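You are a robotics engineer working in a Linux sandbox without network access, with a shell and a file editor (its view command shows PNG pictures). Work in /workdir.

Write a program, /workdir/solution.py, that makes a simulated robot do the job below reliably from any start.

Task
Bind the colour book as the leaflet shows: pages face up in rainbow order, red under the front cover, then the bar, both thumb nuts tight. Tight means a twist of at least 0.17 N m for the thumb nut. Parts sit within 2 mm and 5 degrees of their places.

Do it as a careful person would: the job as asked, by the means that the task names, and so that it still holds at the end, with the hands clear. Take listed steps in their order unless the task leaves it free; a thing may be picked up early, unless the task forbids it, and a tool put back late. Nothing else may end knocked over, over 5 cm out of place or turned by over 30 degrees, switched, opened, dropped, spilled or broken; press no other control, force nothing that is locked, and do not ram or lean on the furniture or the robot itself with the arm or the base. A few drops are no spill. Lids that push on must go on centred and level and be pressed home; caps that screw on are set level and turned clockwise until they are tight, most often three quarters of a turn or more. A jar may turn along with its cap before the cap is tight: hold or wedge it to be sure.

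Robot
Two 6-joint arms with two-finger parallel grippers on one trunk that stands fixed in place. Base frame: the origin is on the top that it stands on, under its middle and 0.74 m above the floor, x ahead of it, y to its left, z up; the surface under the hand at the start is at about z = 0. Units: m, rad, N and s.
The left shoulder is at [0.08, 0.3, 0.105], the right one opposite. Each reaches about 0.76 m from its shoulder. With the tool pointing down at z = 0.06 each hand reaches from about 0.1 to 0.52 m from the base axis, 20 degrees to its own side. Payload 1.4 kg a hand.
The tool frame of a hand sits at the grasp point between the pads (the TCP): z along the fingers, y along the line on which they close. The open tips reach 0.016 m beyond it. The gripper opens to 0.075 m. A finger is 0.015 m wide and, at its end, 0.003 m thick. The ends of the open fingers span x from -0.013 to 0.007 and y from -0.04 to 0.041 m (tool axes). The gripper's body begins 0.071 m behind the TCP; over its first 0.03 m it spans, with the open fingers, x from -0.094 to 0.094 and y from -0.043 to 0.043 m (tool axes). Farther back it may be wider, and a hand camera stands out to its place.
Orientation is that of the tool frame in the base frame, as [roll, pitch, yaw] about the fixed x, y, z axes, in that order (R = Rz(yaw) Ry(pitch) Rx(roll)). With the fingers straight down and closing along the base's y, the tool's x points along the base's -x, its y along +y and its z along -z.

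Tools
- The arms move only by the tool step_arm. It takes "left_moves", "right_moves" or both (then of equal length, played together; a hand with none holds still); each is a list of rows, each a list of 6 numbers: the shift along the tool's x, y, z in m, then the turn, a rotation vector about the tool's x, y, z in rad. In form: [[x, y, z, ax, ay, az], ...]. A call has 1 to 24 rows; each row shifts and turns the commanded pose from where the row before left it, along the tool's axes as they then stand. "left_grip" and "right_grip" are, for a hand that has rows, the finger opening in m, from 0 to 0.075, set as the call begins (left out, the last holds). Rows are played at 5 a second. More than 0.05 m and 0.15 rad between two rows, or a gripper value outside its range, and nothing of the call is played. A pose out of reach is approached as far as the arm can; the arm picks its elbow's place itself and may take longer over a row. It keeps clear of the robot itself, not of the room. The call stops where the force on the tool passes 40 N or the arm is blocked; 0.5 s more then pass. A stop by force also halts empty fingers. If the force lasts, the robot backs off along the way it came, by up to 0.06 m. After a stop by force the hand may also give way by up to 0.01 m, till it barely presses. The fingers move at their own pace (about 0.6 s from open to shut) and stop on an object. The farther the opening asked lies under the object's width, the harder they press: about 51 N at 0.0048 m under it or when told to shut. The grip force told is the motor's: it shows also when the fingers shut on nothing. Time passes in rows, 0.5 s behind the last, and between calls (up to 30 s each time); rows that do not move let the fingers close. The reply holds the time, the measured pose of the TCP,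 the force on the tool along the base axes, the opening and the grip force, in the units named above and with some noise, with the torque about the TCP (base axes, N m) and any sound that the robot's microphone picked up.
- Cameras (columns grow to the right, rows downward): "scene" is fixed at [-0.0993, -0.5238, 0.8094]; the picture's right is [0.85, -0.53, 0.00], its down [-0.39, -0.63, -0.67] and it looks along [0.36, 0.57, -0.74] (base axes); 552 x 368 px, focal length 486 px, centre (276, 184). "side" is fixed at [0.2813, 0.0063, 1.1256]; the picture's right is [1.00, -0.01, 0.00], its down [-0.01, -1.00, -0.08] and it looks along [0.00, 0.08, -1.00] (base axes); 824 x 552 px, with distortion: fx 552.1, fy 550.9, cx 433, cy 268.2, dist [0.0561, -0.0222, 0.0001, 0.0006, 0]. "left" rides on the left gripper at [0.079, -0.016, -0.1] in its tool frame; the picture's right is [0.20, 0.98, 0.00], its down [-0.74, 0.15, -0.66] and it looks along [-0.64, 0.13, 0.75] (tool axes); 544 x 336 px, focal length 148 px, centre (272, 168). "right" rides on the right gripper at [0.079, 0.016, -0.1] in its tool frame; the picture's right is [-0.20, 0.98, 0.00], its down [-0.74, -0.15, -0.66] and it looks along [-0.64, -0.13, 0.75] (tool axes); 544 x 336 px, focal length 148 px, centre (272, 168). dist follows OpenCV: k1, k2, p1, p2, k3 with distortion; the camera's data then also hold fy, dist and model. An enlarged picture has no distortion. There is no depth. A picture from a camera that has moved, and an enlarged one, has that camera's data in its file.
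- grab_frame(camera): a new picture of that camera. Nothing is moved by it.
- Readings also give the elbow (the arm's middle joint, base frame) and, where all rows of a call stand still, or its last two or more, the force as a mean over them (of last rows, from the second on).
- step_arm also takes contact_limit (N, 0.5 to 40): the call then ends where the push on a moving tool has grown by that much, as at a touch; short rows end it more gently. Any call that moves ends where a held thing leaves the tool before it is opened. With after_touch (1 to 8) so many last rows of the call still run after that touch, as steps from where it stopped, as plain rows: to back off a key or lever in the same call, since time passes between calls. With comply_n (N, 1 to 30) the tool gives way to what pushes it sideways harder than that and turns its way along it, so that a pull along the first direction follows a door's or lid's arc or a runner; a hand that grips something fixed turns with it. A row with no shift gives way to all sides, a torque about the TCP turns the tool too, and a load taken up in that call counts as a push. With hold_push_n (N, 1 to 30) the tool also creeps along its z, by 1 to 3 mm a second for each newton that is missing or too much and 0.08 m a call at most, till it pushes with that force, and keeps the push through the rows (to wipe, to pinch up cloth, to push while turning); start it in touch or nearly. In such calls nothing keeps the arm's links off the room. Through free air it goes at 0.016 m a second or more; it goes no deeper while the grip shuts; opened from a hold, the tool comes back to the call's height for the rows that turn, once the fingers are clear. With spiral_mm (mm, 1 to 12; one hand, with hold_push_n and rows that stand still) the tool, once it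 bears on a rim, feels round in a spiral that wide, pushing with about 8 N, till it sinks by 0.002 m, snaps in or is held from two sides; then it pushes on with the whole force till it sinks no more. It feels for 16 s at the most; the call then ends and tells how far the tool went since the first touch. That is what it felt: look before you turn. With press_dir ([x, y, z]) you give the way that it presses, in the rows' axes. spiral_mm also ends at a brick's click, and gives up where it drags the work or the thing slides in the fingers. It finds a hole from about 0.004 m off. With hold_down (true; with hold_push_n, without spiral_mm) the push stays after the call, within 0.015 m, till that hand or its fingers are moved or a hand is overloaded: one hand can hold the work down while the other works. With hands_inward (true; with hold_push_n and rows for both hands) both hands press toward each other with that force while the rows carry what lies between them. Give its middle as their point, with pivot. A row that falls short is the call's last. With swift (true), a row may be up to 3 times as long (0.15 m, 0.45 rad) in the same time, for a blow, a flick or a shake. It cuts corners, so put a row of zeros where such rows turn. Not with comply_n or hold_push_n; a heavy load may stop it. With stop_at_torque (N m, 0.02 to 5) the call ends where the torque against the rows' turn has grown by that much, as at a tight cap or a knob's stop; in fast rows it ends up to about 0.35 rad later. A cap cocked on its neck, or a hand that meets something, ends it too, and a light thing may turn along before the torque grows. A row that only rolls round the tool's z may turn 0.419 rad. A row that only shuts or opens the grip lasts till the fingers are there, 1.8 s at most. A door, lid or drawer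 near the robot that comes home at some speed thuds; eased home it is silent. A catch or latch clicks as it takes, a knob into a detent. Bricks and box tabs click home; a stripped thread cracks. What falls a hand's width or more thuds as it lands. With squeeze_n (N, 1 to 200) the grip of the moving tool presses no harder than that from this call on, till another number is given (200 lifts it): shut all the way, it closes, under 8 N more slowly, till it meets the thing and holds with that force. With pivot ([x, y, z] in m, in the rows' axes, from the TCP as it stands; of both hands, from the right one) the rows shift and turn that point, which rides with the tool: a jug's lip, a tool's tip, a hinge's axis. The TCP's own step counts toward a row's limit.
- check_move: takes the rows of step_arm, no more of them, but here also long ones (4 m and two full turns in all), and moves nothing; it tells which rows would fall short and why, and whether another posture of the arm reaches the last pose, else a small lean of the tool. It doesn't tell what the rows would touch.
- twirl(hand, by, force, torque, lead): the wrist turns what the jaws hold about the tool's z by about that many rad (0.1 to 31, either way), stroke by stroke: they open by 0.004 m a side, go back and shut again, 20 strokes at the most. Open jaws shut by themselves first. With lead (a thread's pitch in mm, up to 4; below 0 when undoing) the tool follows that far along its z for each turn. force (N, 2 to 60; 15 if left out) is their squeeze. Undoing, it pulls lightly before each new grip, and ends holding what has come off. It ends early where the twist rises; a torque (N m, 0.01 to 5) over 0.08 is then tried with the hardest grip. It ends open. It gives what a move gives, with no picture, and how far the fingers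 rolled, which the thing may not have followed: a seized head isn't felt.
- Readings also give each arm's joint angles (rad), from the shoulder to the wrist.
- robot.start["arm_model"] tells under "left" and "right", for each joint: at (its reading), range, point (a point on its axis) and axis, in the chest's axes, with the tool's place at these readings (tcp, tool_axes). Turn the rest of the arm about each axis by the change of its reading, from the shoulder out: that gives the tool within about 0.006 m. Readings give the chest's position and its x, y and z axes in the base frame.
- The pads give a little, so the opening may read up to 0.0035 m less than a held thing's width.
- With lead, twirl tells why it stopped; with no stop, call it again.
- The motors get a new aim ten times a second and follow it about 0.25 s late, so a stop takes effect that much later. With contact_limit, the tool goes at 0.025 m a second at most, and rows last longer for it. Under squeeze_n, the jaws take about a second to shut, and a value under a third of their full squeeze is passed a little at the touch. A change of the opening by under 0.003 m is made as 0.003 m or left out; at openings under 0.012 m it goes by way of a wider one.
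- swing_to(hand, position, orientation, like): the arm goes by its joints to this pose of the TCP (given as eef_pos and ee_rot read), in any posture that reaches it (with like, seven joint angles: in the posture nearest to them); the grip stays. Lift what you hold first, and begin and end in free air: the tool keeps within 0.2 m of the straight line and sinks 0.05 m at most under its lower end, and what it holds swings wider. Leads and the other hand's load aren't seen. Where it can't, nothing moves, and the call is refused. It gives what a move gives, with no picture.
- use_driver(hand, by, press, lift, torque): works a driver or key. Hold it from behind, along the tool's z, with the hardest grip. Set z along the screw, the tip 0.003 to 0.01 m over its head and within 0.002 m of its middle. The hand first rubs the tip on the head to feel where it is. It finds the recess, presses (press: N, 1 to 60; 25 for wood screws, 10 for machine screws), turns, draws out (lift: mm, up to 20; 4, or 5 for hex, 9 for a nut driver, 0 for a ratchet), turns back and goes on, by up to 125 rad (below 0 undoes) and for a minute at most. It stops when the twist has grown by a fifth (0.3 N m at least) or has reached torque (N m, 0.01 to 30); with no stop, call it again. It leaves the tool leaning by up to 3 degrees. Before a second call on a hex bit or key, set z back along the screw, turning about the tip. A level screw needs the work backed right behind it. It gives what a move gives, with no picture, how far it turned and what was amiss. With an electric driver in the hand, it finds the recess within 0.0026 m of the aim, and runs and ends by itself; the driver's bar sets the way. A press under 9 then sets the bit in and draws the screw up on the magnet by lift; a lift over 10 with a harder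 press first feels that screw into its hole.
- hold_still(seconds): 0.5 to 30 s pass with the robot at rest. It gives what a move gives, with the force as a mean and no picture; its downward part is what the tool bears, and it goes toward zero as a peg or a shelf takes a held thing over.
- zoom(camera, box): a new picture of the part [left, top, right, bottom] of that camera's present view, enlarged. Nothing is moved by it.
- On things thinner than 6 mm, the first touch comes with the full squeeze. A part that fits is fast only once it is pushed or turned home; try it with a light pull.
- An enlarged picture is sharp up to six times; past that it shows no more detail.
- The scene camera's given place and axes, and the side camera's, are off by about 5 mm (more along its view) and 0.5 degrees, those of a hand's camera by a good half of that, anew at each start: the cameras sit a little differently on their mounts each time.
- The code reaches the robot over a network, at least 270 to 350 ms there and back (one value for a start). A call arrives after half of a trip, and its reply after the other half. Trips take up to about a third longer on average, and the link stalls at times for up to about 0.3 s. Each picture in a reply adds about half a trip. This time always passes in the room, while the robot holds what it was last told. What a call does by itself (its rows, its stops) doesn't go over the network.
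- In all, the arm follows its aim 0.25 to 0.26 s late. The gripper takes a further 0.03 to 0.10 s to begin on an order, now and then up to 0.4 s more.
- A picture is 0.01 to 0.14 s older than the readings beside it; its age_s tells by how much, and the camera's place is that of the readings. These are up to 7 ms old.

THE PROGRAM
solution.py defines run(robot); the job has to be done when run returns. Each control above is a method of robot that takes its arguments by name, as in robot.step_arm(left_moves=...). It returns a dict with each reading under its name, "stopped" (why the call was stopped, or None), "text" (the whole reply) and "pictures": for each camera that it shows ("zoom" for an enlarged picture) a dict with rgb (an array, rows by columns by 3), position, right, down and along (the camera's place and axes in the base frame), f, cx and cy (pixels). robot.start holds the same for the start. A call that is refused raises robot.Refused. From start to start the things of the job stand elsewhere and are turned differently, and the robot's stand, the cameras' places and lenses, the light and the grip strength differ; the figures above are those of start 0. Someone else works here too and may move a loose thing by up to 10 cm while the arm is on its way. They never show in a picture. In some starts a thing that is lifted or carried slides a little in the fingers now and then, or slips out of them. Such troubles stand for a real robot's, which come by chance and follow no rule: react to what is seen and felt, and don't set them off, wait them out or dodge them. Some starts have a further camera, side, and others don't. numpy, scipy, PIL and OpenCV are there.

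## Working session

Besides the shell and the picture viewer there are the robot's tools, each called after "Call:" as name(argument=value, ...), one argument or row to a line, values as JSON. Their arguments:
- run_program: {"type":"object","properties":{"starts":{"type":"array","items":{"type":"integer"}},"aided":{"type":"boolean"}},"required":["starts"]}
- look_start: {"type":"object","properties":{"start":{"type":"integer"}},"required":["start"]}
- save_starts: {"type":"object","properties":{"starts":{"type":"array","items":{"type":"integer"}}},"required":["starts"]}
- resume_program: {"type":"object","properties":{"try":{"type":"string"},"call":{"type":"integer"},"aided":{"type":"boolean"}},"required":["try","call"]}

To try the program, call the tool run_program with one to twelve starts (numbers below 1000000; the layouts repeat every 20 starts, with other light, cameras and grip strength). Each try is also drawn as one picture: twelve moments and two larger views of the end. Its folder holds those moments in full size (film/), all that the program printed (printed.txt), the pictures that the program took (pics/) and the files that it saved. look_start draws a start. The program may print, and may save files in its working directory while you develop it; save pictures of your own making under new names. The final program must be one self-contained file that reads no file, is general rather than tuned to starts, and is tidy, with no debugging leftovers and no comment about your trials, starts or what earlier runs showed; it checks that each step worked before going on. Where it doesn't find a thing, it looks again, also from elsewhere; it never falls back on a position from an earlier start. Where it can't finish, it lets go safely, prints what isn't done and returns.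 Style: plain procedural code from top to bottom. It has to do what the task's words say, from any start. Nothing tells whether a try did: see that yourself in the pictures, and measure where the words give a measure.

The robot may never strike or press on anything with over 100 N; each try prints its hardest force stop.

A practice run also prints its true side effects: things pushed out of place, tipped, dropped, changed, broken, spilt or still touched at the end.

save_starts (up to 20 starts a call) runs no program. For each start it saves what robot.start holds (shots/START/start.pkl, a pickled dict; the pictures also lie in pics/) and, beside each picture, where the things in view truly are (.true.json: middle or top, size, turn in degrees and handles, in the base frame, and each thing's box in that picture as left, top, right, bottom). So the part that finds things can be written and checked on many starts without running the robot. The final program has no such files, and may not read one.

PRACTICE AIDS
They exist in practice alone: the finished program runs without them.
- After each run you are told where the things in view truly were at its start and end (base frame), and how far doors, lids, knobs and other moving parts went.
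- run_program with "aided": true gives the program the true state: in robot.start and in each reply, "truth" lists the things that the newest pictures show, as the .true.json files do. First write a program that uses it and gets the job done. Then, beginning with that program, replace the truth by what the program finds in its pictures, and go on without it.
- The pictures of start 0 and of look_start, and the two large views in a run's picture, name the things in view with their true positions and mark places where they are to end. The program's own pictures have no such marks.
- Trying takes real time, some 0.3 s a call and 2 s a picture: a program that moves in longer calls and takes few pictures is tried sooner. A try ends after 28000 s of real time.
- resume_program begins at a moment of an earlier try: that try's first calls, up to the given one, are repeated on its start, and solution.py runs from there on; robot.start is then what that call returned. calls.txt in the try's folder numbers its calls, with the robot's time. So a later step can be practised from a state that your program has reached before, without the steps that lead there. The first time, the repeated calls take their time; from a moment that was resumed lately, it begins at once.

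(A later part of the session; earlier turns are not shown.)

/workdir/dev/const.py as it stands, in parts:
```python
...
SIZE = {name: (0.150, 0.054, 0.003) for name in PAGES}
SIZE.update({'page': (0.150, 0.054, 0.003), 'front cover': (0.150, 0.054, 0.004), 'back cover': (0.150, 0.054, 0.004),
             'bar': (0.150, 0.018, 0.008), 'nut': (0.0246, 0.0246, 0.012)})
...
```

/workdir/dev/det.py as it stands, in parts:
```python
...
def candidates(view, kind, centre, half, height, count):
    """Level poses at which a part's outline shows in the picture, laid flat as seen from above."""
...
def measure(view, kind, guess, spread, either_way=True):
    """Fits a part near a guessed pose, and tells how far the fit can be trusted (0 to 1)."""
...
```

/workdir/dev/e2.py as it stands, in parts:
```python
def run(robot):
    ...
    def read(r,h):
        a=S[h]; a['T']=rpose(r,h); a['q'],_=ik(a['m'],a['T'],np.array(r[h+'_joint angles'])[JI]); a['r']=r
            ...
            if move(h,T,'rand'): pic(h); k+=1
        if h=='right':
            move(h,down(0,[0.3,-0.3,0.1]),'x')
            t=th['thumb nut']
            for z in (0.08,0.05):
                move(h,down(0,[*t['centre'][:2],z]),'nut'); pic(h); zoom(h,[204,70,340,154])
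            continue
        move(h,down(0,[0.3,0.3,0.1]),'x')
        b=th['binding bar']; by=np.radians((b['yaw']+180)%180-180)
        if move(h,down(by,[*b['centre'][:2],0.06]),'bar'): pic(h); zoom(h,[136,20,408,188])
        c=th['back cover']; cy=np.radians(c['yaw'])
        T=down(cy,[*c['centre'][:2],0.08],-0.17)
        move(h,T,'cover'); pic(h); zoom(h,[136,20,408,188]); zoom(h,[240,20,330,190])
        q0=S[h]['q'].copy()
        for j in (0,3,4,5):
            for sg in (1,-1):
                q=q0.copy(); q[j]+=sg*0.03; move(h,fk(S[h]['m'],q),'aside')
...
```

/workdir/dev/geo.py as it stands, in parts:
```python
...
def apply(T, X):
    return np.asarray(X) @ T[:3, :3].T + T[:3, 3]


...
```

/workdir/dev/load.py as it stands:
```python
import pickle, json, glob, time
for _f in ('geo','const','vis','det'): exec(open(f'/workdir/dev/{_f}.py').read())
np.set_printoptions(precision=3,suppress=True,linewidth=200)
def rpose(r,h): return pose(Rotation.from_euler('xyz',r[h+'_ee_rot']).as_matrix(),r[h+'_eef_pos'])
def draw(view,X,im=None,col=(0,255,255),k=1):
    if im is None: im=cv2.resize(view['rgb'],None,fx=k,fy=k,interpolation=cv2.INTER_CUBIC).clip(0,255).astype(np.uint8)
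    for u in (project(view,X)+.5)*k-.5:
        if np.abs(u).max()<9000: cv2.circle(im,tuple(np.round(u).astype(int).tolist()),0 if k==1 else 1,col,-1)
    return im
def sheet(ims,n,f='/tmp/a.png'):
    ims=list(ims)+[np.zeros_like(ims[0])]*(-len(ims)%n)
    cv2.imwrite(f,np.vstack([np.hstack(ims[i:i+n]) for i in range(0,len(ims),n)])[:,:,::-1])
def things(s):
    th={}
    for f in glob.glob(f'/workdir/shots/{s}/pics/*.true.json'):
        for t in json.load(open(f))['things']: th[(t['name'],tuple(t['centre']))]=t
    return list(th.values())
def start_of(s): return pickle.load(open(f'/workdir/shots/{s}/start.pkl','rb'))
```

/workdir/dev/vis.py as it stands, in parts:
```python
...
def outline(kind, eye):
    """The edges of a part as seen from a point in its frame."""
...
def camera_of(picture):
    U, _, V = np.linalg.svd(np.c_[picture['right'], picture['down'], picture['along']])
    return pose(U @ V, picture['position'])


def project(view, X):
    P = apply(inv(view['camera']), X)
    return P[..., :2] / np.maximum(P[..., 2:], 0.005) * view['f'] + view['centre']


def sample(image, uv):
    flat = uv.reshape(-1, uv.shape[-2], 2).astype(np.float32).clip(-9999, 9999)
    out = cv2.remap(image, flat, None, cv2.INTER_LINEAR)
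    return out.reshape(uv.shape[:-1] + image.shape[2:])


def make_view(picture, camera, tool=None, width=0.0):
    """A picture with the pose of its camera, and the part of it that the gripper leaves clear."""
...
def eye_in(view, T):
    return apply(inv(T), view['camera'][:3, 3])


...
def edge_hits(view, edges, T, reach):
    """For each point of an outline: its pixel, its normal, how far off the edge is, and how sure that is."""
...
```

View /tmp/a.png

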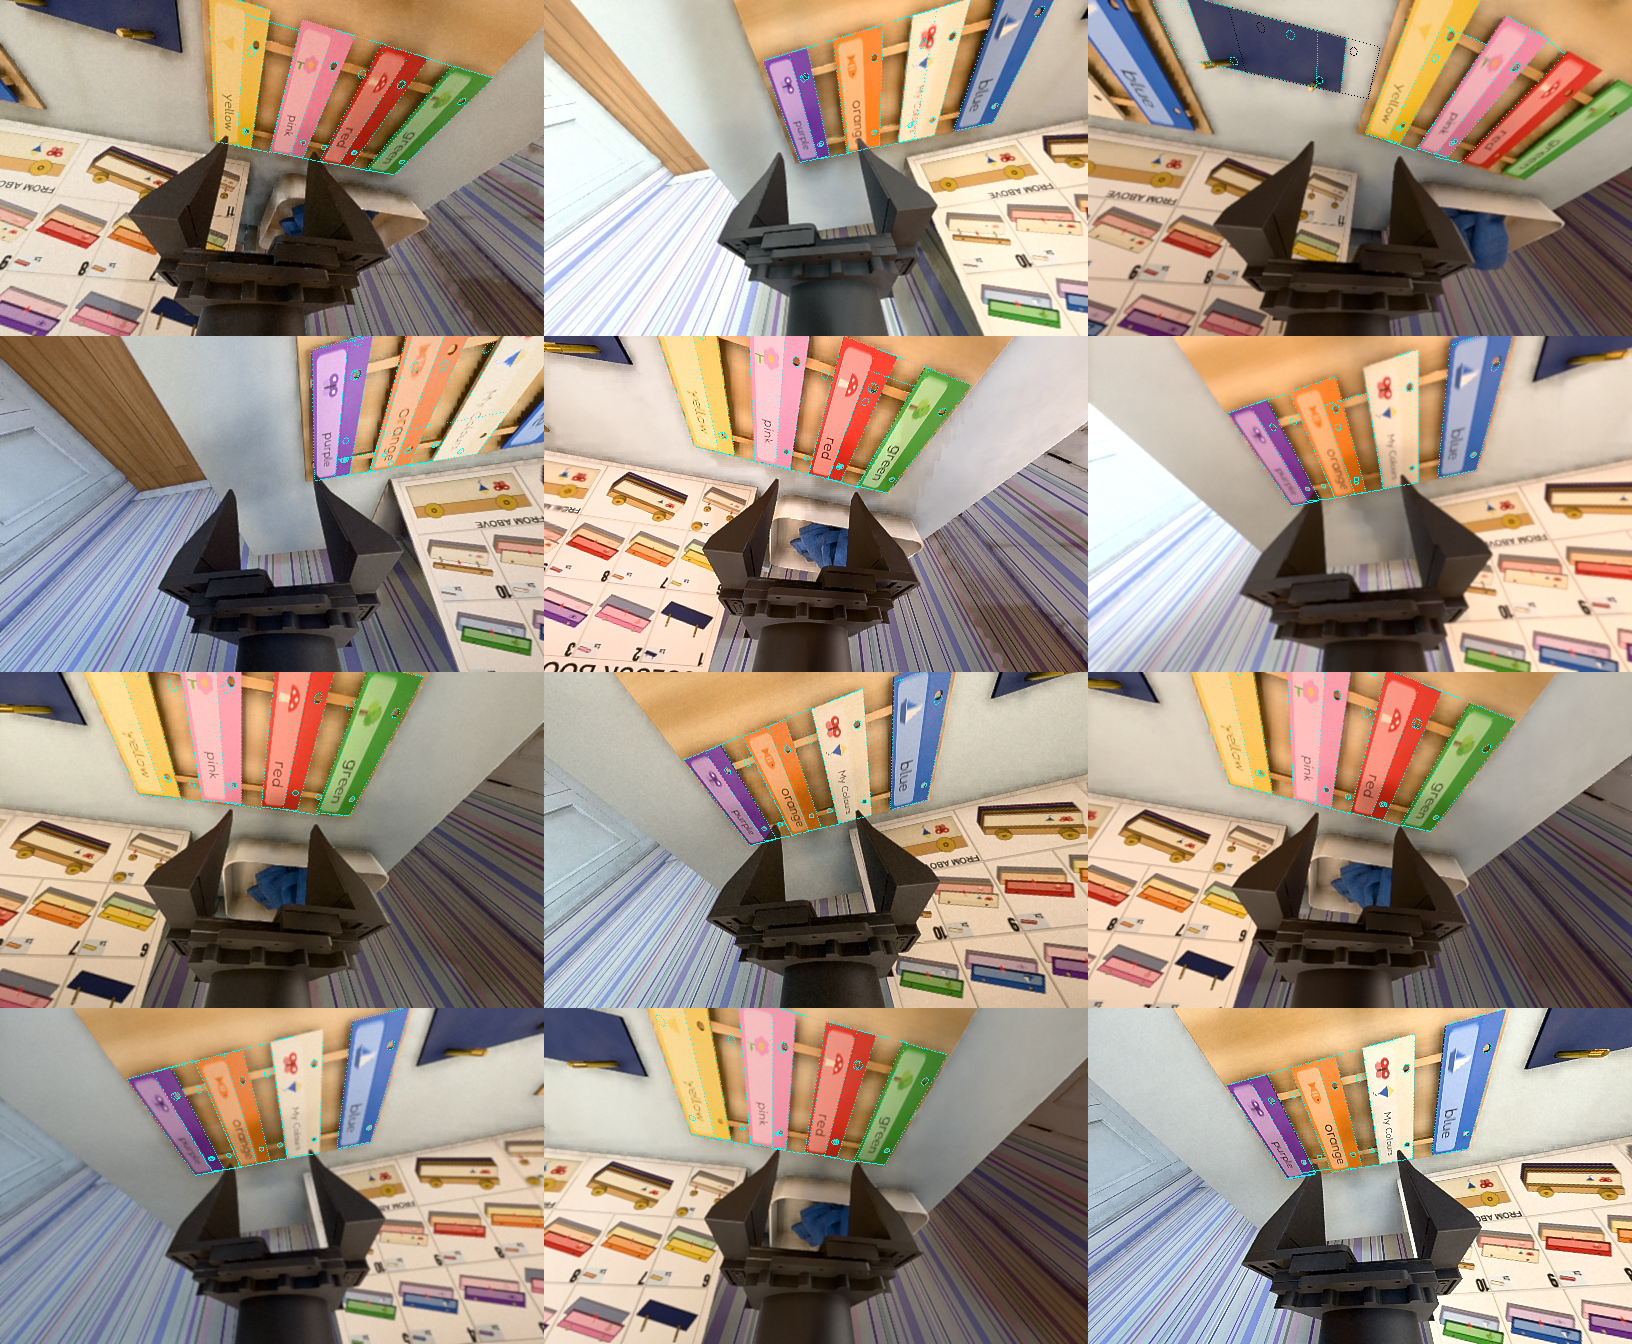

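```bash
cd /workdir; cat > /tmp/a.py <<'E'
exec(open('dev/load.py').read())
ims=[]
for s in (3,0):
    am,tr,log=pickle.load(open(f'runs/006_start{s}/log.pkl','rb')); th={t['name']:t for t in tr}
    for l in log:
        n={'bar':'binding bar','cover':'back cover'}.get(l['tag'],l['tag'])
        if n in th and 'zoom' in l and not (s==0 and n=='binding bar'):
            p=l['zoom'][0]; v=make_view(p,camera_of(p),l['T'],0.075); t=th[n]; kind='bar' if n=='binding bar' else n
            best=None
            for T in candidates(v,kind,np.array(t['centre'][:2]),np.array([.025,.02]),t['foot_top_z'][0]+SIZE[kind][2],3):
                m=measure(v,kind,T,[.006,.006,.006,.05,.05,.04]); sc=np.mean(m['sides'])+m['holes']
                if best is None or sc>best[0]: best=sc,m
            m=best[1]; T=m['pose']
            if kind=='back cover' and T[0,1]<0: T=T@HALF_TURN
            g=np.dstack([*np.meshgrid(np.arange(-85,85,1/3)*MM,np.arange(35,-35,-1/3)*MM),np.zeros((210,510))])
            im=sample(v['rgb'],project(v,apply(T,g))).astype(np.uint8).copy()
            for q in outline(kind,np.array([0,0,1.])): cv2.circle(im,(int(round(q[0]*3000+255)),int(round(105-q[1]*3000))),0,(0,255,255))
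            ims.append(im)
            E=outline(kind,eye_in(v,T)); uv,n_,o,w,c=edge_hits(v,E,T,3); out=''
            for i in (4,5):
                k=E[:,6]==i
                if k.any():
                    X=apply(T,E[k,:3]); rad=np.c_[E[k,4],-E[k,3],0*E[k,3]]
                    J=np.array([((project(v,X+d@T[:3,:3].T*1e-5)-uv[k])*n_[k]).sum(1)/1e-5 for d in (np.array([1,0,0]),np.array([0,1,0]),rad)]).T
                    out+=str(np.linalg.lstsq(J,o[k],rcond=None)[0]*1000)
            print(s,n,np.round(m['sides'],2),round(m['holes'],2),out)
sheet(ims,3)
E
python3 /tmp/a.py
```

```text
3 yellow page [0.99 0.99 0.99 0.99] 0.47 [-0.305  0.016 -0.366][ 0.094 -0.082 -0.508]
3 pink page [0.97 0.98 0.98 0.99] 0.54 [-0.294 -0.003 -0.273][-0.071 -0.079 -0.45 ]
3 red page [0.98 0.98 0.99 0.99] 0.31 [-0.28  -0.064 -0.326][ 0.019  0.145 -0.412]
3 green page [0.97 0.98 0.98 0.98] 0.39 [-0.218 -0.136 -0.338][-0.009 -0.072 -0.579]
3 binding bar [0.77 0.91 0.94 0.97] 0.44 [ 0.047 -0.014 -0.163][ 0.404  0.009 -0.555]
3 back cover [0.89 0.94 0.99 0.99] 0.28 
3 blue page [0.99 0.99 0.99 0.99] 0.55 [-0.184  0.083 -0.322][-0.981  0.035 -1.028]
3 front cover [0.77 0.94 0.98 0.99] 0.6 [-0.052 -0.005 -0.212][-0.161 -0.059 -0.436]
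3 orange page [0.99 0.99 0.99 0.99] 0.42 [-0.176  0.08  -0.257][ 0.146  0.043 -0.258]
3 purple page [0.98 0.99 0.99 0.99] 0.45 [ 0.038 -0.01  -0.28 ][-0.221  0.129 -0.71 ]
0 yellow page [0.99 0.99 0.99 0.99] 0.48 [-0.195 -0.017 -0.318][-0.045 -0.168 -0.504]
0 pink page [0.95 0.98 0.99 0.99] 0.58 [-0.22  -0.006 -0.288][-0.28  -0.04  -0.455]
0 red page [0.99 0.99 0.99 0.99] 0.39 [-0.244  0.033 -0.302][-0.109 -0.023 -0.441]
0 green page [0.98 0.98 0.98 0.99] 0.46 [-0.13   0.047 -0.278][ 0.131  0.005 -0.407]
0 back cover [0.93 0.96 0.99 0.99] -0.02 
0 blue page [0.99 0.99 1.   1.  ] 0.47 [-0.36  -0.092 -0.522][-1.006 -0.041 -1.006]
0 front cover [0.98 0.99 0.99 0.99] 0.56 [ 0.028 -0.18  -0.337][-0.205 -0.096 -0.541]
0 orange page [0.98 0.98 0.99 0.99] 0.34 [-0.287 -0.032 -0.501][-0.881  0.166 -0.846]
0 purple page [0.99 0.99 0.99 0.99] 0.49 [-0.208 -0.065 -0.501][ 0.279  0.306 -0.463]
```

View /tmp/a.png

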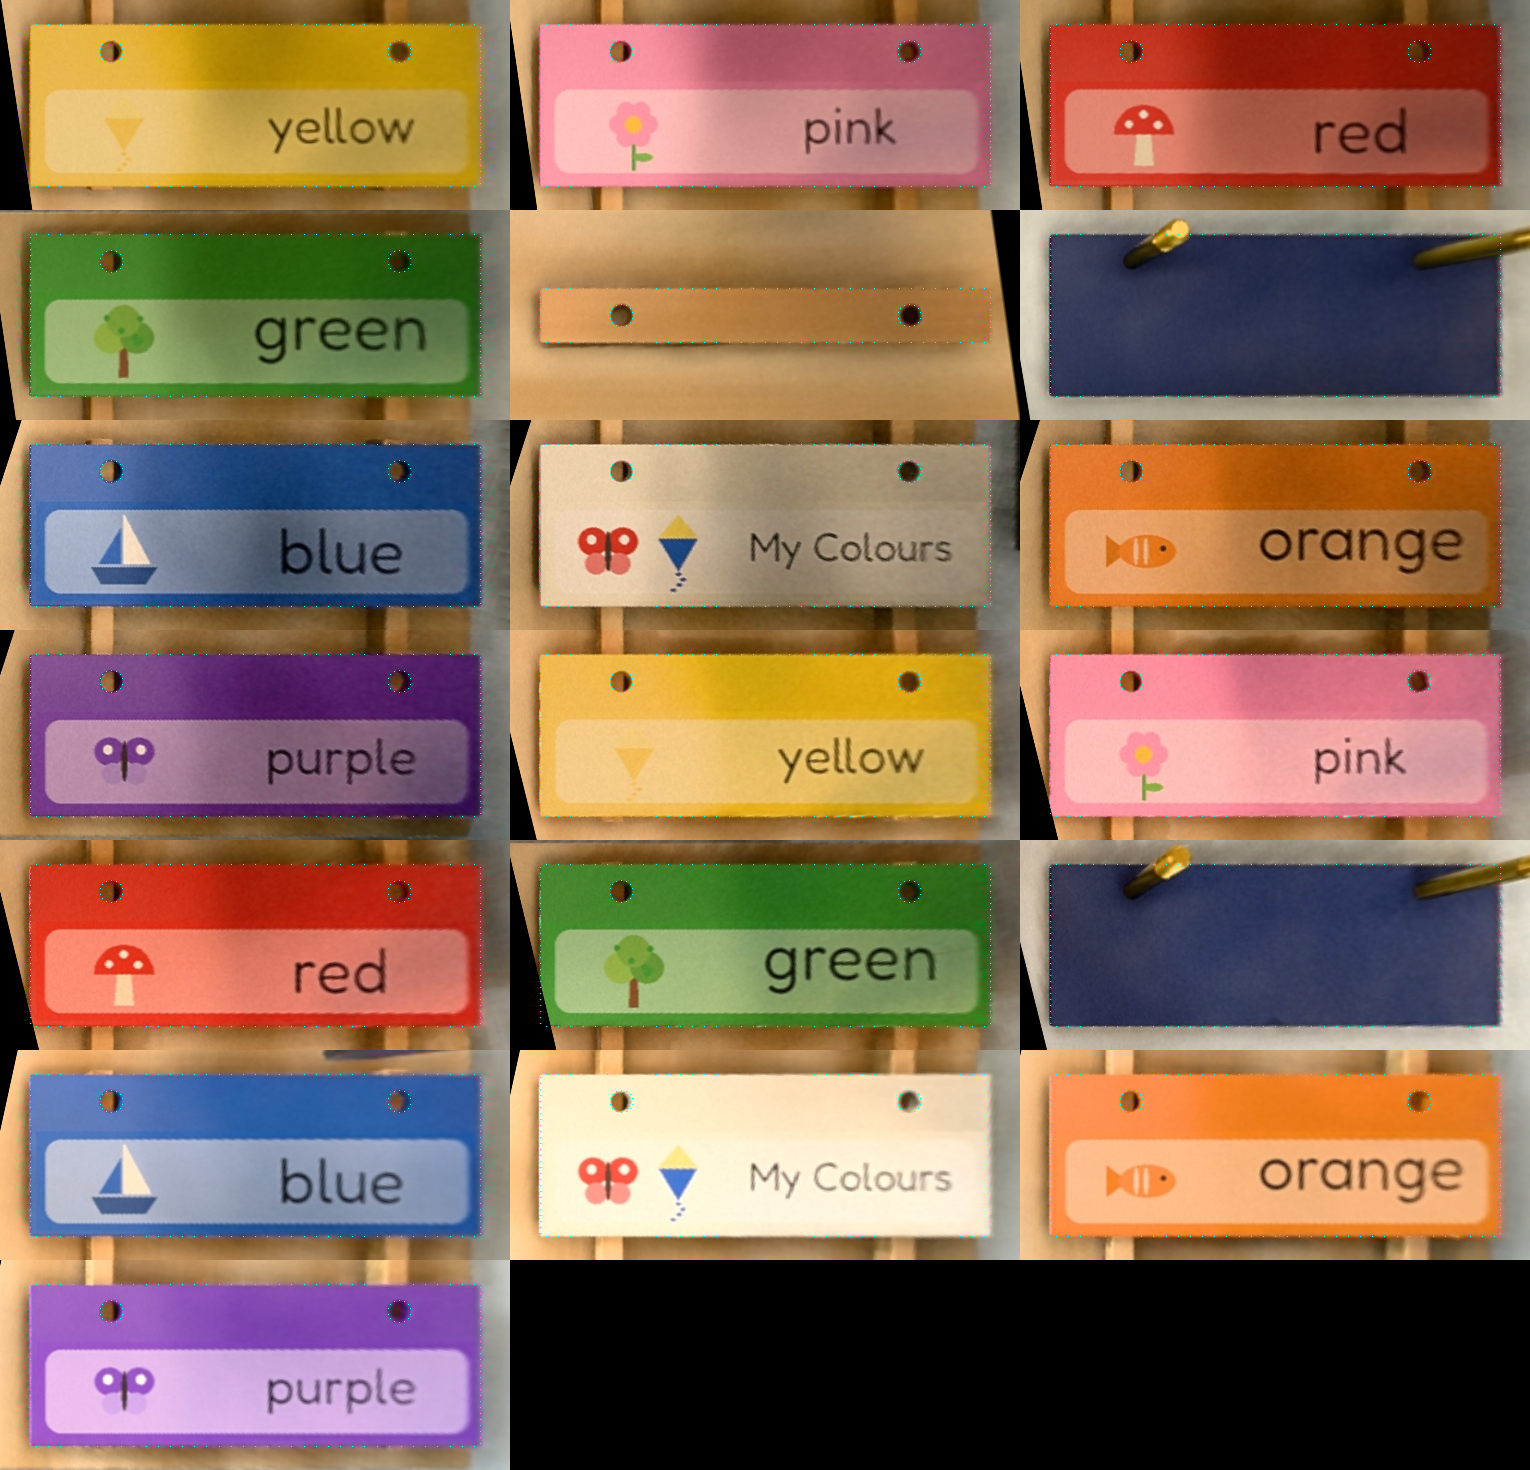

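```bash
cd /workdir; ls; ls dev runs; wc -l dev/*.py; cat dev/geo.py dev/const.py
```

```text
dev
mont.py
pics
runs
shots
solution.py
start0
dev:
const.py
det.py
e1.py
e2.py
geo.py
kin.py
load.py
vis.py
vis0.py

runs:
002_start1
003_start3
004_start3
005_start3
005_start4
006_start0
006_start1
006_start3
006_start8
   15 dev/const.py
   74 dev/det.py
   37 dev/e1.py
   70 dev/e2.py
   58 dev/geo.py
   42 dev/kin.py
   18 dev/load.py
  180 dev/vis.py
   27 dev/vis0.py
  521 total
import cv2
import numpy as np
from scipy.optimize import least_squares, linear_sum_assignment
from scipy.spatial.transform import Rotation

inv = np.linalg.inv
norm = np.linalg.norm
MM = 0.001
DEG = np.pi / 180


# ---------------------------------------------------------------- poses

def turn(vector):
    return cv2.Rodrigues(np.asarray(vector, float))[0]


def turn_of(R):
    return Rotation.from_matrix(R).as_rotvec()


def pose(R=np.eye(3), p=(0, 0, 0)):
    T = np.eye(4)
    T[:3, :3], T[:3, 3] = R, p
    return T


def shift(x=0.0, y=0.0, z=0.0):
    return pose(p=(x, y, z))


def level(p, yaw):
    return pose(turn([0, 0, yaw]), p)


def yaw_of(T):
    return np.arctan2(T[1, 0], T[0, 0])


def tilt_of(T):
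    return np.arccos(min(1.0, abs(T[2, 2])))


def wrap(angle):
    return (angle + np.pi) % (2 * np.pi) - np.pi


def apply(T, X):
    return np.asarray(X) @ T[:3, :3].T + T[:3, 3]


def gap(A, B):
    """The shift and turn, in base axes, that lead from pose B to pose A."""
    return np.r_[A[:3, 3] - B[:3, 3], turn_of(A[:3, :3] @ B[:3, :3].T)]


def moved(T, d):
    return pose(turn(d[3:]) @ T[:3, :3], T[:3, 3] + d[:3])

PAGES = ['pink page', 'purple page', 'blue page', 'green page', 'yellow page', 'orange page', 'red page',
         'front cover']
SIZE = {name: (0.150, 0.054, 0.003) for name in PAGES}
SIZE.update({'page': (0.150, 0.054, 0.003), 'front cover': (0.150, 0.054, 0.004), 'back cover': (0.150, 0.054, 0.004),
             'bar': (0.150, 0.018, 0.008), 'nut': (0.0246, 0.0246, 0.012)})
HOLE_X, HOLE_Y, HOLE_RADIUS = 0.048, 0.018, 0.00375
POST_RADIUS, POST_TOP = 0.003, 0.048
FINGER = MM * np.array([[6.1, 25.1, -55.3], [5.8, 7.7, -13.3], [5.7, 2.9, 13.6], [6.0, 0.5, 15.7],
                        [-6.4, 0.0, 13.4], [-60.6, 2.4, -48.0]])
PALM = np.array([[x, y, z] for x, z in ((-0.08, -0.056), (0.02, -0.064), (0.02, -0.12), (-0.08, -0.12))
                 for y in (-0.06, 0.06)])
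OPPONENT = np.array([[0.2, 0.7, 0.4], [0.2, -0.7, 0.4], [0.2, 0, -0.8]], np.float32)
FAINT_EDGE, EDGE_NOISE = 2.5, 0.8
HALF_TURN = np.diag([-1.0, -1.0, 1.0, 1.0])
```

```bash
cd /workdir; cat dev/vis.py dev/det.py dev/load.py
```

```text
# ---------------------------------------------------------------- outlines
# A part's frame sits in the middle of its top face: x along it, y toward its holes, z up.
# An outline is an array of rows: a point, the edge's direction there, the number of the edge.

def line(a, b, number, step=3 * MM):
    a, b = np.array(a, float), np.array(b, float)
    n = max(2, int(norm(b - a) / step))
    t = (np.arange(n)[:, None] + 0.5) / n
    return np.c_[a + t * (b - a), np.tile((b - a) / norm(b - a), (n, 1)), np.full(n, number)]


def arc(centre, radius, number, n=14, middle=0.0, span=2 * np.pi):
    a = middle + span * ((np.arange(n) + 0.5) / n - 0.5)
    c, s, z = np.cos(a), np.sin(a), np.zeros(n)
    return np.c_[np.c_[c, s, z] * radius + centre, -s, c, z, z + number]


def holes(kind):
    if kind == 'nut':
        return np.zeros((1, 3))
    y = 0.0 if kind == 'bar' else HOLE_Y
    return np.array([[-HOLE_X, y, 0], [HOLE_X, y, 0]])


def outline(kind, eye):
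    """The edges of a part as seen from a point in its frame."""
    length, width, height = SIZE[kind]
    if kind == 'nut':
        facing = np.arctan2(eye[1], eye[0])
        return np.vstack([arc([0, 0, 0], width / 2, 0, 36), arc([0, 0, 0], POST_RADIUS, 4, 12),
                          arc([0, 0, -height], width / 2, 1, 12, facing, 2.2)])
    corners = np.array([[-1, -1], [1, -1], [1, 1], [-1, 1], [-1, -1]]) * [length / 2, width / 2]
    edges = []
    for i in range(4):
        a, b = corners[i], corners[i + 1]
        z = -height if (b - a)[1] * (eye[0] - a[0]) > (b - a)[0] * (eye[1] - a[1]) else 0
        edges.append(line([*a, z], [*b, z], i, (2 if i % 2 else 4) * MM))
    if kind != 'back cover':
        edges += [arc(centre, HOLE_RADIUS, 4 + i) for i, centre in enumerate(holes(kind))]
    return np.vstack(edges)


def finger_outline(width):
    corners = FINGER + [0, width / 2, 0]
    return [corners * [1, side, 1] for side in (-1, 1)]


# ---------------------------------------------------------------- pictures

def camera_of(picture):
    U, _, V = np.linalg.svd(np.c_[picture['right'], picture['down'], picture['along']])
    return pose(U @ V, picture['position'])


def project(view, X):
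    P = apply(inv(view['camera']), X)
    return P[..., :2] / np.maximum(P[..., 2:], 0.005) * view['f'] + view['centre']


def sample(image, uv):
    flat = uv.reshape(-1, uv.shape[-2], 2).astype(np.float32).clip(-9999, 9999)
    out = cv2.remap(image, flat, None, cv2.INTER_LINEAR)
    return out.reshape(uv.shape[:-1] + image.shape[2:])


def make_view(picture, camera, tool=None, width=0.0):
    """A picture with the pose of its camera, and the part of it that the gripper leaves clear."""
    rgb = np.asarray(picture['rgb'], np.float32)
    view = dict(rgb=rgb, camera=camera, tool=tool, f=picture['f'], fields={},
                centre=np.array([picture['cx'], picture['cy']]) - 0.5)
    view['image'] = cv2.GaussianBlur(rgb @ OPPONENT, (0, 0), 0.7)
    hidden = np.zeros(rgb.shape[:2], np.uint8)
    if tool is not None:
        for solid in finger_outline(width) + [PALM]:
            corners = project(view, apply(tool, solid)).clip(-9999, 9999)
            cv2.fillPoly(hidden, [cv2.convexHull(corners.round().astype(np.int32))], 1)
        hidden = cv2.dilate(hidden, np.ones((7, 7)))
    view['clear'] = np.pad(1 - hidden[2:-2, 2:-2], 2).astype(np.float32)
    return view


def edge_field(image):
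    """Thin edges as vectors of doubled angle, of length 1 where the edge is plain to see."""
    gx, gy = cv2.Sobel(image, -1, 1, 0) / 8, cv2.Sobel(image, -1, 0, 1) / 8
    z = ((gx + 1j * gy) ** 2).sum(2)
    g, angle = np.sqrt(np.abs(z)), np.angle(z) / 2
    grid = np.dstack(np.meshgrid(np.arange(g.shape[1]), np.arange(g.shape[0])))
    normal = np.dstack([np.cos(angle), np.sin(angle)])
    ridge = (g >= sample(g, grid + normal)) & (g >= sample(g, grid - normal))
    strength = ridge * g ** 2 / (g ** 2 + FAINT_EDGE ** 2)
    return (np.dstack([np.cos(2 * angle), np.sin(2 * angle)]) * strength[..., None]).astype(np.float32)


def blurred_field(view, blur):
    fields = view['fields']
    if 0 not in fields:
        fields[0] = edge_field(view['image']) * view['clear'][..., None]
    if blur not in fields:
        fields[blur] = cv2.GaussianBlur(fields[0], (0, 0), blur) * (blur * 2.5)
    return fields[blur]


def normals_at(view, X, along):
    uv = project(view, X)
    t = project(view, X + along * 1e-4) - uv
    return uv, t[..., ::-1] * [-1, 1] / (norm(t, axis=-1, keepdims=True) + 1e-12)


def match(view, edges, T, offsets, blur):
    """How well an outline lies on the picture's edges at each of many offsets from a pose."""
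    R = Rotation.from_rotvec(offsets[:, 3:]).as_matrix() @ T[:3, :3]
    X = edges[:, :3] @ R.transpose(0, 2, 1) + (T[:3, 3] + offsets[:, :3])[:, None]
    uv, n = normals_at(view, X, edges[:, 3:6] @ R.transpose(0, 2, 1))
    z = sample(blurred_field(view, blur), uv)
    fit = z[..., 0] * (n[..., 0] ** 2 - n[..., 1] ** 2) + z[..., 1] * 2 * n[..., 0] * n[..., 1]
    return (fit.clip(-0.2, 1) + 0.3 * (1 - sample(view['clear'], uv))).mean(1)


def eye_in(view, T):
    return apply(inv(T), view['camera'][:3, 3])


def pixel_size(view, T):
    return apply(inv(view['camera']), T[:3, 3])[2] / view['f']


def search(view, edges, T, spread):
    """A random search, from coarse to fine, for the pose near T that fits an outline best."""
    rng = np.random.default_rng(0)
    spread = np.asarray(spread, float)
    reach = max(spread[:3].max(), spread[3:].max() * np.abs(edges[:, :3]).max() / 2) / pixel_size(view, T)
    offsets = rng.normal(size=(1200, 6)) * spread
    offsets[0] = 0
    for step in range(9):
        blur = min((1, 1.5, 2, 3, 4, 6), key=lambda b: abs(b - reach * 0.4 * 0.7 ** step))
        score = match(view, edges, T, offsets, blur) - 0.003 * ((offsets / (spread + 1e-9)) ** 2).sum(1)
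        best = offsets[np.argsort(-score)[:30]]
        noise = (best[rng.integers(30, size=300)] - best[rng.integers(30, size=300)]) * 0.4
        noise += rng.normal(size=(300, 6)) * spread * 0.3 * 0.7 ** step
        offsets = np.vstack([best, best[rng.integers(30, size=300)] + noise])
    return moved(T, offsets[0])


def edge_hits(view, edges, T, reach):
    """For each point of an outline: its pixel, its normal, how far off the edge is, and how sure that is."""
    uv, n = normals_at(view, apply(T, edges[:, :3]), edges[:, 3:6] @ T[:3, :3].T)
    s = np.arange(-reach - 0.75, reach + 0.76, 0.25)
    across = uv[:, None] + n[:, None] * s[:, None]
    along = n[:, None, ::-1] * [-0.7, 0.7]
    profile = sum(sample(view['image'], across + k * along) for k in (-1, 0, 1)) / 3
    g = norm(profile[:, 4:] - profile[:, :-4], axis=2)
    g, s = (g[:, :-2] + 2 * g[:, 1:-1] + g[:, 2:]) / 4, s[3:-3]
    peaks = (g[:, 1:-1] >= g[:, :-2]) & (g[:, 1:-1] >= g[:, 2:])
    k = (peaks * g[:, 1:-1] * np.exp(-0.5 * (s[1:-1] / reach * 1.5) ** 2)).argmax(1)
    rows = np.arange(len(g))
    a, b, c = g[rows, k], g[rows, k + 1], g[rows, k + 2]
    offset = s[k + 1] + 0.125 * ((a - c) / (a - 2 * b + c - 1e-6)).clip(-1, 1)
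    clear = sample(view['clear'], uv) > 0.99
    return uv, n, offset, clear * peaks[rows, k] * b ** 2 / (b ** 2 + FAINT_EDGE ** 2), clear


def refine(view, edges, T, prior, spread, reaches=(3, 2, 2, 1.5)):
    """Fits an outline to a fraction of a pixel. Gives the pose, its information, and each edge's support."""
    stiffness = np.diag(1 / (np.asarray(spread) + 1e-7) ** 2)
    for reach in reaches:
        uv, n, offset, weight, clear = edge_hits(view, edges, T, reach)
        J = np.array([((project(view, apply(moved(T, d), edges[:, :3])) - uv) * n).sum(1) / 1e-5
                      for d in np.eye(6) * 1e-5]).T
        d = np.zeros(6)
        for _ in range(5):
            w = weight / (1 + ((J @ d - offset) / (reach / 4)) ** 2) / EDGE_NOISE ** 2
            information = J.T @ (J * w[:, None])
            d = np.linalg.solve(information + stiffness, J.T @ (w * offset) + stiffness @ gap(prior, T))
        T = moved(T, d)
    good = weight * (np.abs(J @ d - offset) < 1.0)
    support = {int(i): good[here].sum() / (here & clear).sum() for i in np.unique(edges[:, 6])
               for here in [edges[:, 6] == i] if (here & clear).sum() >= 0.35 * here.sum()}
    return T, information, support


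# ---------------------------------------------------------------- finding parts

def candidates(view, kind, centre, half, height, count):
    """Level poses at which a part's outline shows in the picture, laid flat as seen from above."""
    cell = (1.0 if kind == 'nut' else 1.5) * MM
    xs, ys = (np.arange(c - h - 0.085, c + h + 0.085, cell) for c, h in zip(centre, half))
    ground = np.dstack([*np.meshgrid(xs, ys), np.full((len(ys), len(xs)), height)])
    uv = project(view, ground)
    clear = cv2.erode(sample(view['clear'], uv), np.ones((3, 3)))
    field = cv2.GaussianBlur(edge_field(sample(view['image'], uv)) * clear[..., None], (0, 0), 1.5) * 3.75
    edges = outline(kind, np.array([0, 0, 1.0]))
    edges = edges[edges[:, 6] != 1] if kind == 'nut' else edges[edges[:, 6] < 4]
    yaws = [0.0] if kind == 'nut' else np.arange(-90, 90, 3) * DEG
    r = int(np.abs(edges[:, :2]).max() * 1.1 / cell) + 2
    scores = []
    for yaw in yaws:
        col, row = (apply(level([0, 0, 0], yaw), edges[:, :3])[:, :2] / cell + r).round().astype(int).T
        angle = 2 * (np.arctan2(edges[:, 4], edges[:, 3]) + yaw + np.pi / 2)
        kernel = np.zeros((2, 2 * r + 1, 2 * r + 1), np.float32)
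        kernel[:, row, col] = np.array([np.cos(angle), np.sin(angle)]) / len(edges)
        scores.append(sum(cv2.filter2D(field[..., i], -1, kernel[i], borderType=cv2.BORDER_CONSTANT)
                          for i in range(2)))
    best, which = np.max(scores, 0), np.argmax(scores, 0)
    best[(np.abs(ground[..., :2] - centre[:2]) > half).any(2)] = 0
    peaks = np.argwhere((best == cv2.dilate(best, np.ones((11, 11)))) & (best > 0.22))
    peaks = sorted(map(tuple, peaks), key=lambda at: -best[at])[:count]
    return [level(ground[at], yaws[which[at]]) for at in peaks]


def colours_at(view, T, points):
    uv = project(view, apply(T, points))
    return sample(view['rgb'], uv)[sample(view['clear'], uv) > 0.99]


def hole_contrast(view, kind, T):
    """How plainly the less plain of a part's holes shows at a pose."""
    contrasts = []
    for centre in holes(kind):
        inner, outer = (colours_at(view, T, arc(centre, r, 0, 12)[:, :3]) for r in (1.8 * MM, 6.2 * MM))
        if min(len(inner), len(outer)) > 8:
            around = np.median(outer, 0)
            contrasts.append((norm(inner - around, axis=1).mean() - norm(outer - around, axis=1).mean())
                             / (norm(around) + 40))
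    return min(contrasts, default=0.0)


def face_colour(view, kind, T):
    """The colour of the plain strip that carries the holes, and how much its tint varies."""
    if kind == 'nut':
        points = arc([0, 0, 0], 8 * MM, 0, 24)[:, :3]
    else:
        xs = np.r_[-0.069, -0.062, np.linspace(-0.036, 0.036, 9), 0.062, 0.069]
        points = np.array([[x, holes(kind)[0, 1] + y, 0] for x in xs for y in (-4 * MM, 4 * MM)])
    colours = colours_at(view, T, points)
    if len(colours) < 8:
        return np.zeros(3), 1.0
    tints = colours / (colours.sum(1, keepdims=True) + 30)
    return np.median(colours, 0), np.percentile(norm(tints - np.median(tints, 0), axis=1), 85)


def measure(view, kind, guess, spread, either_way=True):
    """Fits a part near a guessed pose, and tells how far the fit can be trusted (0 to 1)."""
    edges = outline(kind, eye_in(view, guess))
    T = search(view, edges[edges[:, 6] < 4] if either_way and kind != 'nut' else edges, guess, spread)
    if either_way and kind not in ('nut', 'bar', 'back cover'):
        if hole_contrast(view, kind, T @ HALF_TURN) > hole_contrast(view, kind, T):
            T, guess = T @ HALF_TURN, guess @ HALF_TURN
    T, information, support = refine(view, outline(kind, eye_in(view, T)), T, guess, spread)
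    sides = sorted(share for number, share in support.items() if number < 4)
    colour, mottle = face_colour(view, kind, T)
    return dict(pose=T, information=information, colour=colour, mottle=mottle, support=support,
                holes=hole_contrast(view, kind, T), sides=sides)
import pickle, json, glob, time
for _f in ('geo','const','vis','det'): exec(open(f'/workdir/dev/{_f}.py').read())
np.set_printoptions(precision=3,suppress=True,linewidth=200)
def rpose(r,h): return pose(Rotation.from_euler('xyz',r[h+'_ee_rot']).as_matrix(),r[h+'_eef_pos'])
def draw(view,X,im=None,col=(0,255,255),k=1):
    if im is None: im=cv2.resize(view['rgb'],None,fx=k,fy=k,interpolation=cv2.INTER_CUBIC).clip(0,255).astype(np.uint8)
    for u in (project(view,X)+.5)*k-.5:
        if np.abs(u).max()<9000: cv2.circle(im,tuple(np.round(u).astype(int).tolist()),0 if k==1 else 1,col,-1)
    return im
def sheet(ims,n,f='/tmp/a.png'):
    ims=list(ims)+[np.zeros_like(ims[0])]*(-len(ims)%n)
    cv2.imwrite(f,np.vstack([np.hstack(ims[i:i+n]) for i in range(0,len(ims),n)])[:,:,::-1])
def things(s):
    th={}
    for f in glob.glob(f'/workdir/shots/{s}/pics/*.true.json'):
        for t in json.load(open(f))['things']: th[(t['name'],tuple(t['centre']))]=t
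    return list(th.values())
def start_of(s): return pickle.load(open(f'/workdir/shots/{s}/start.pkl','rb'))
```

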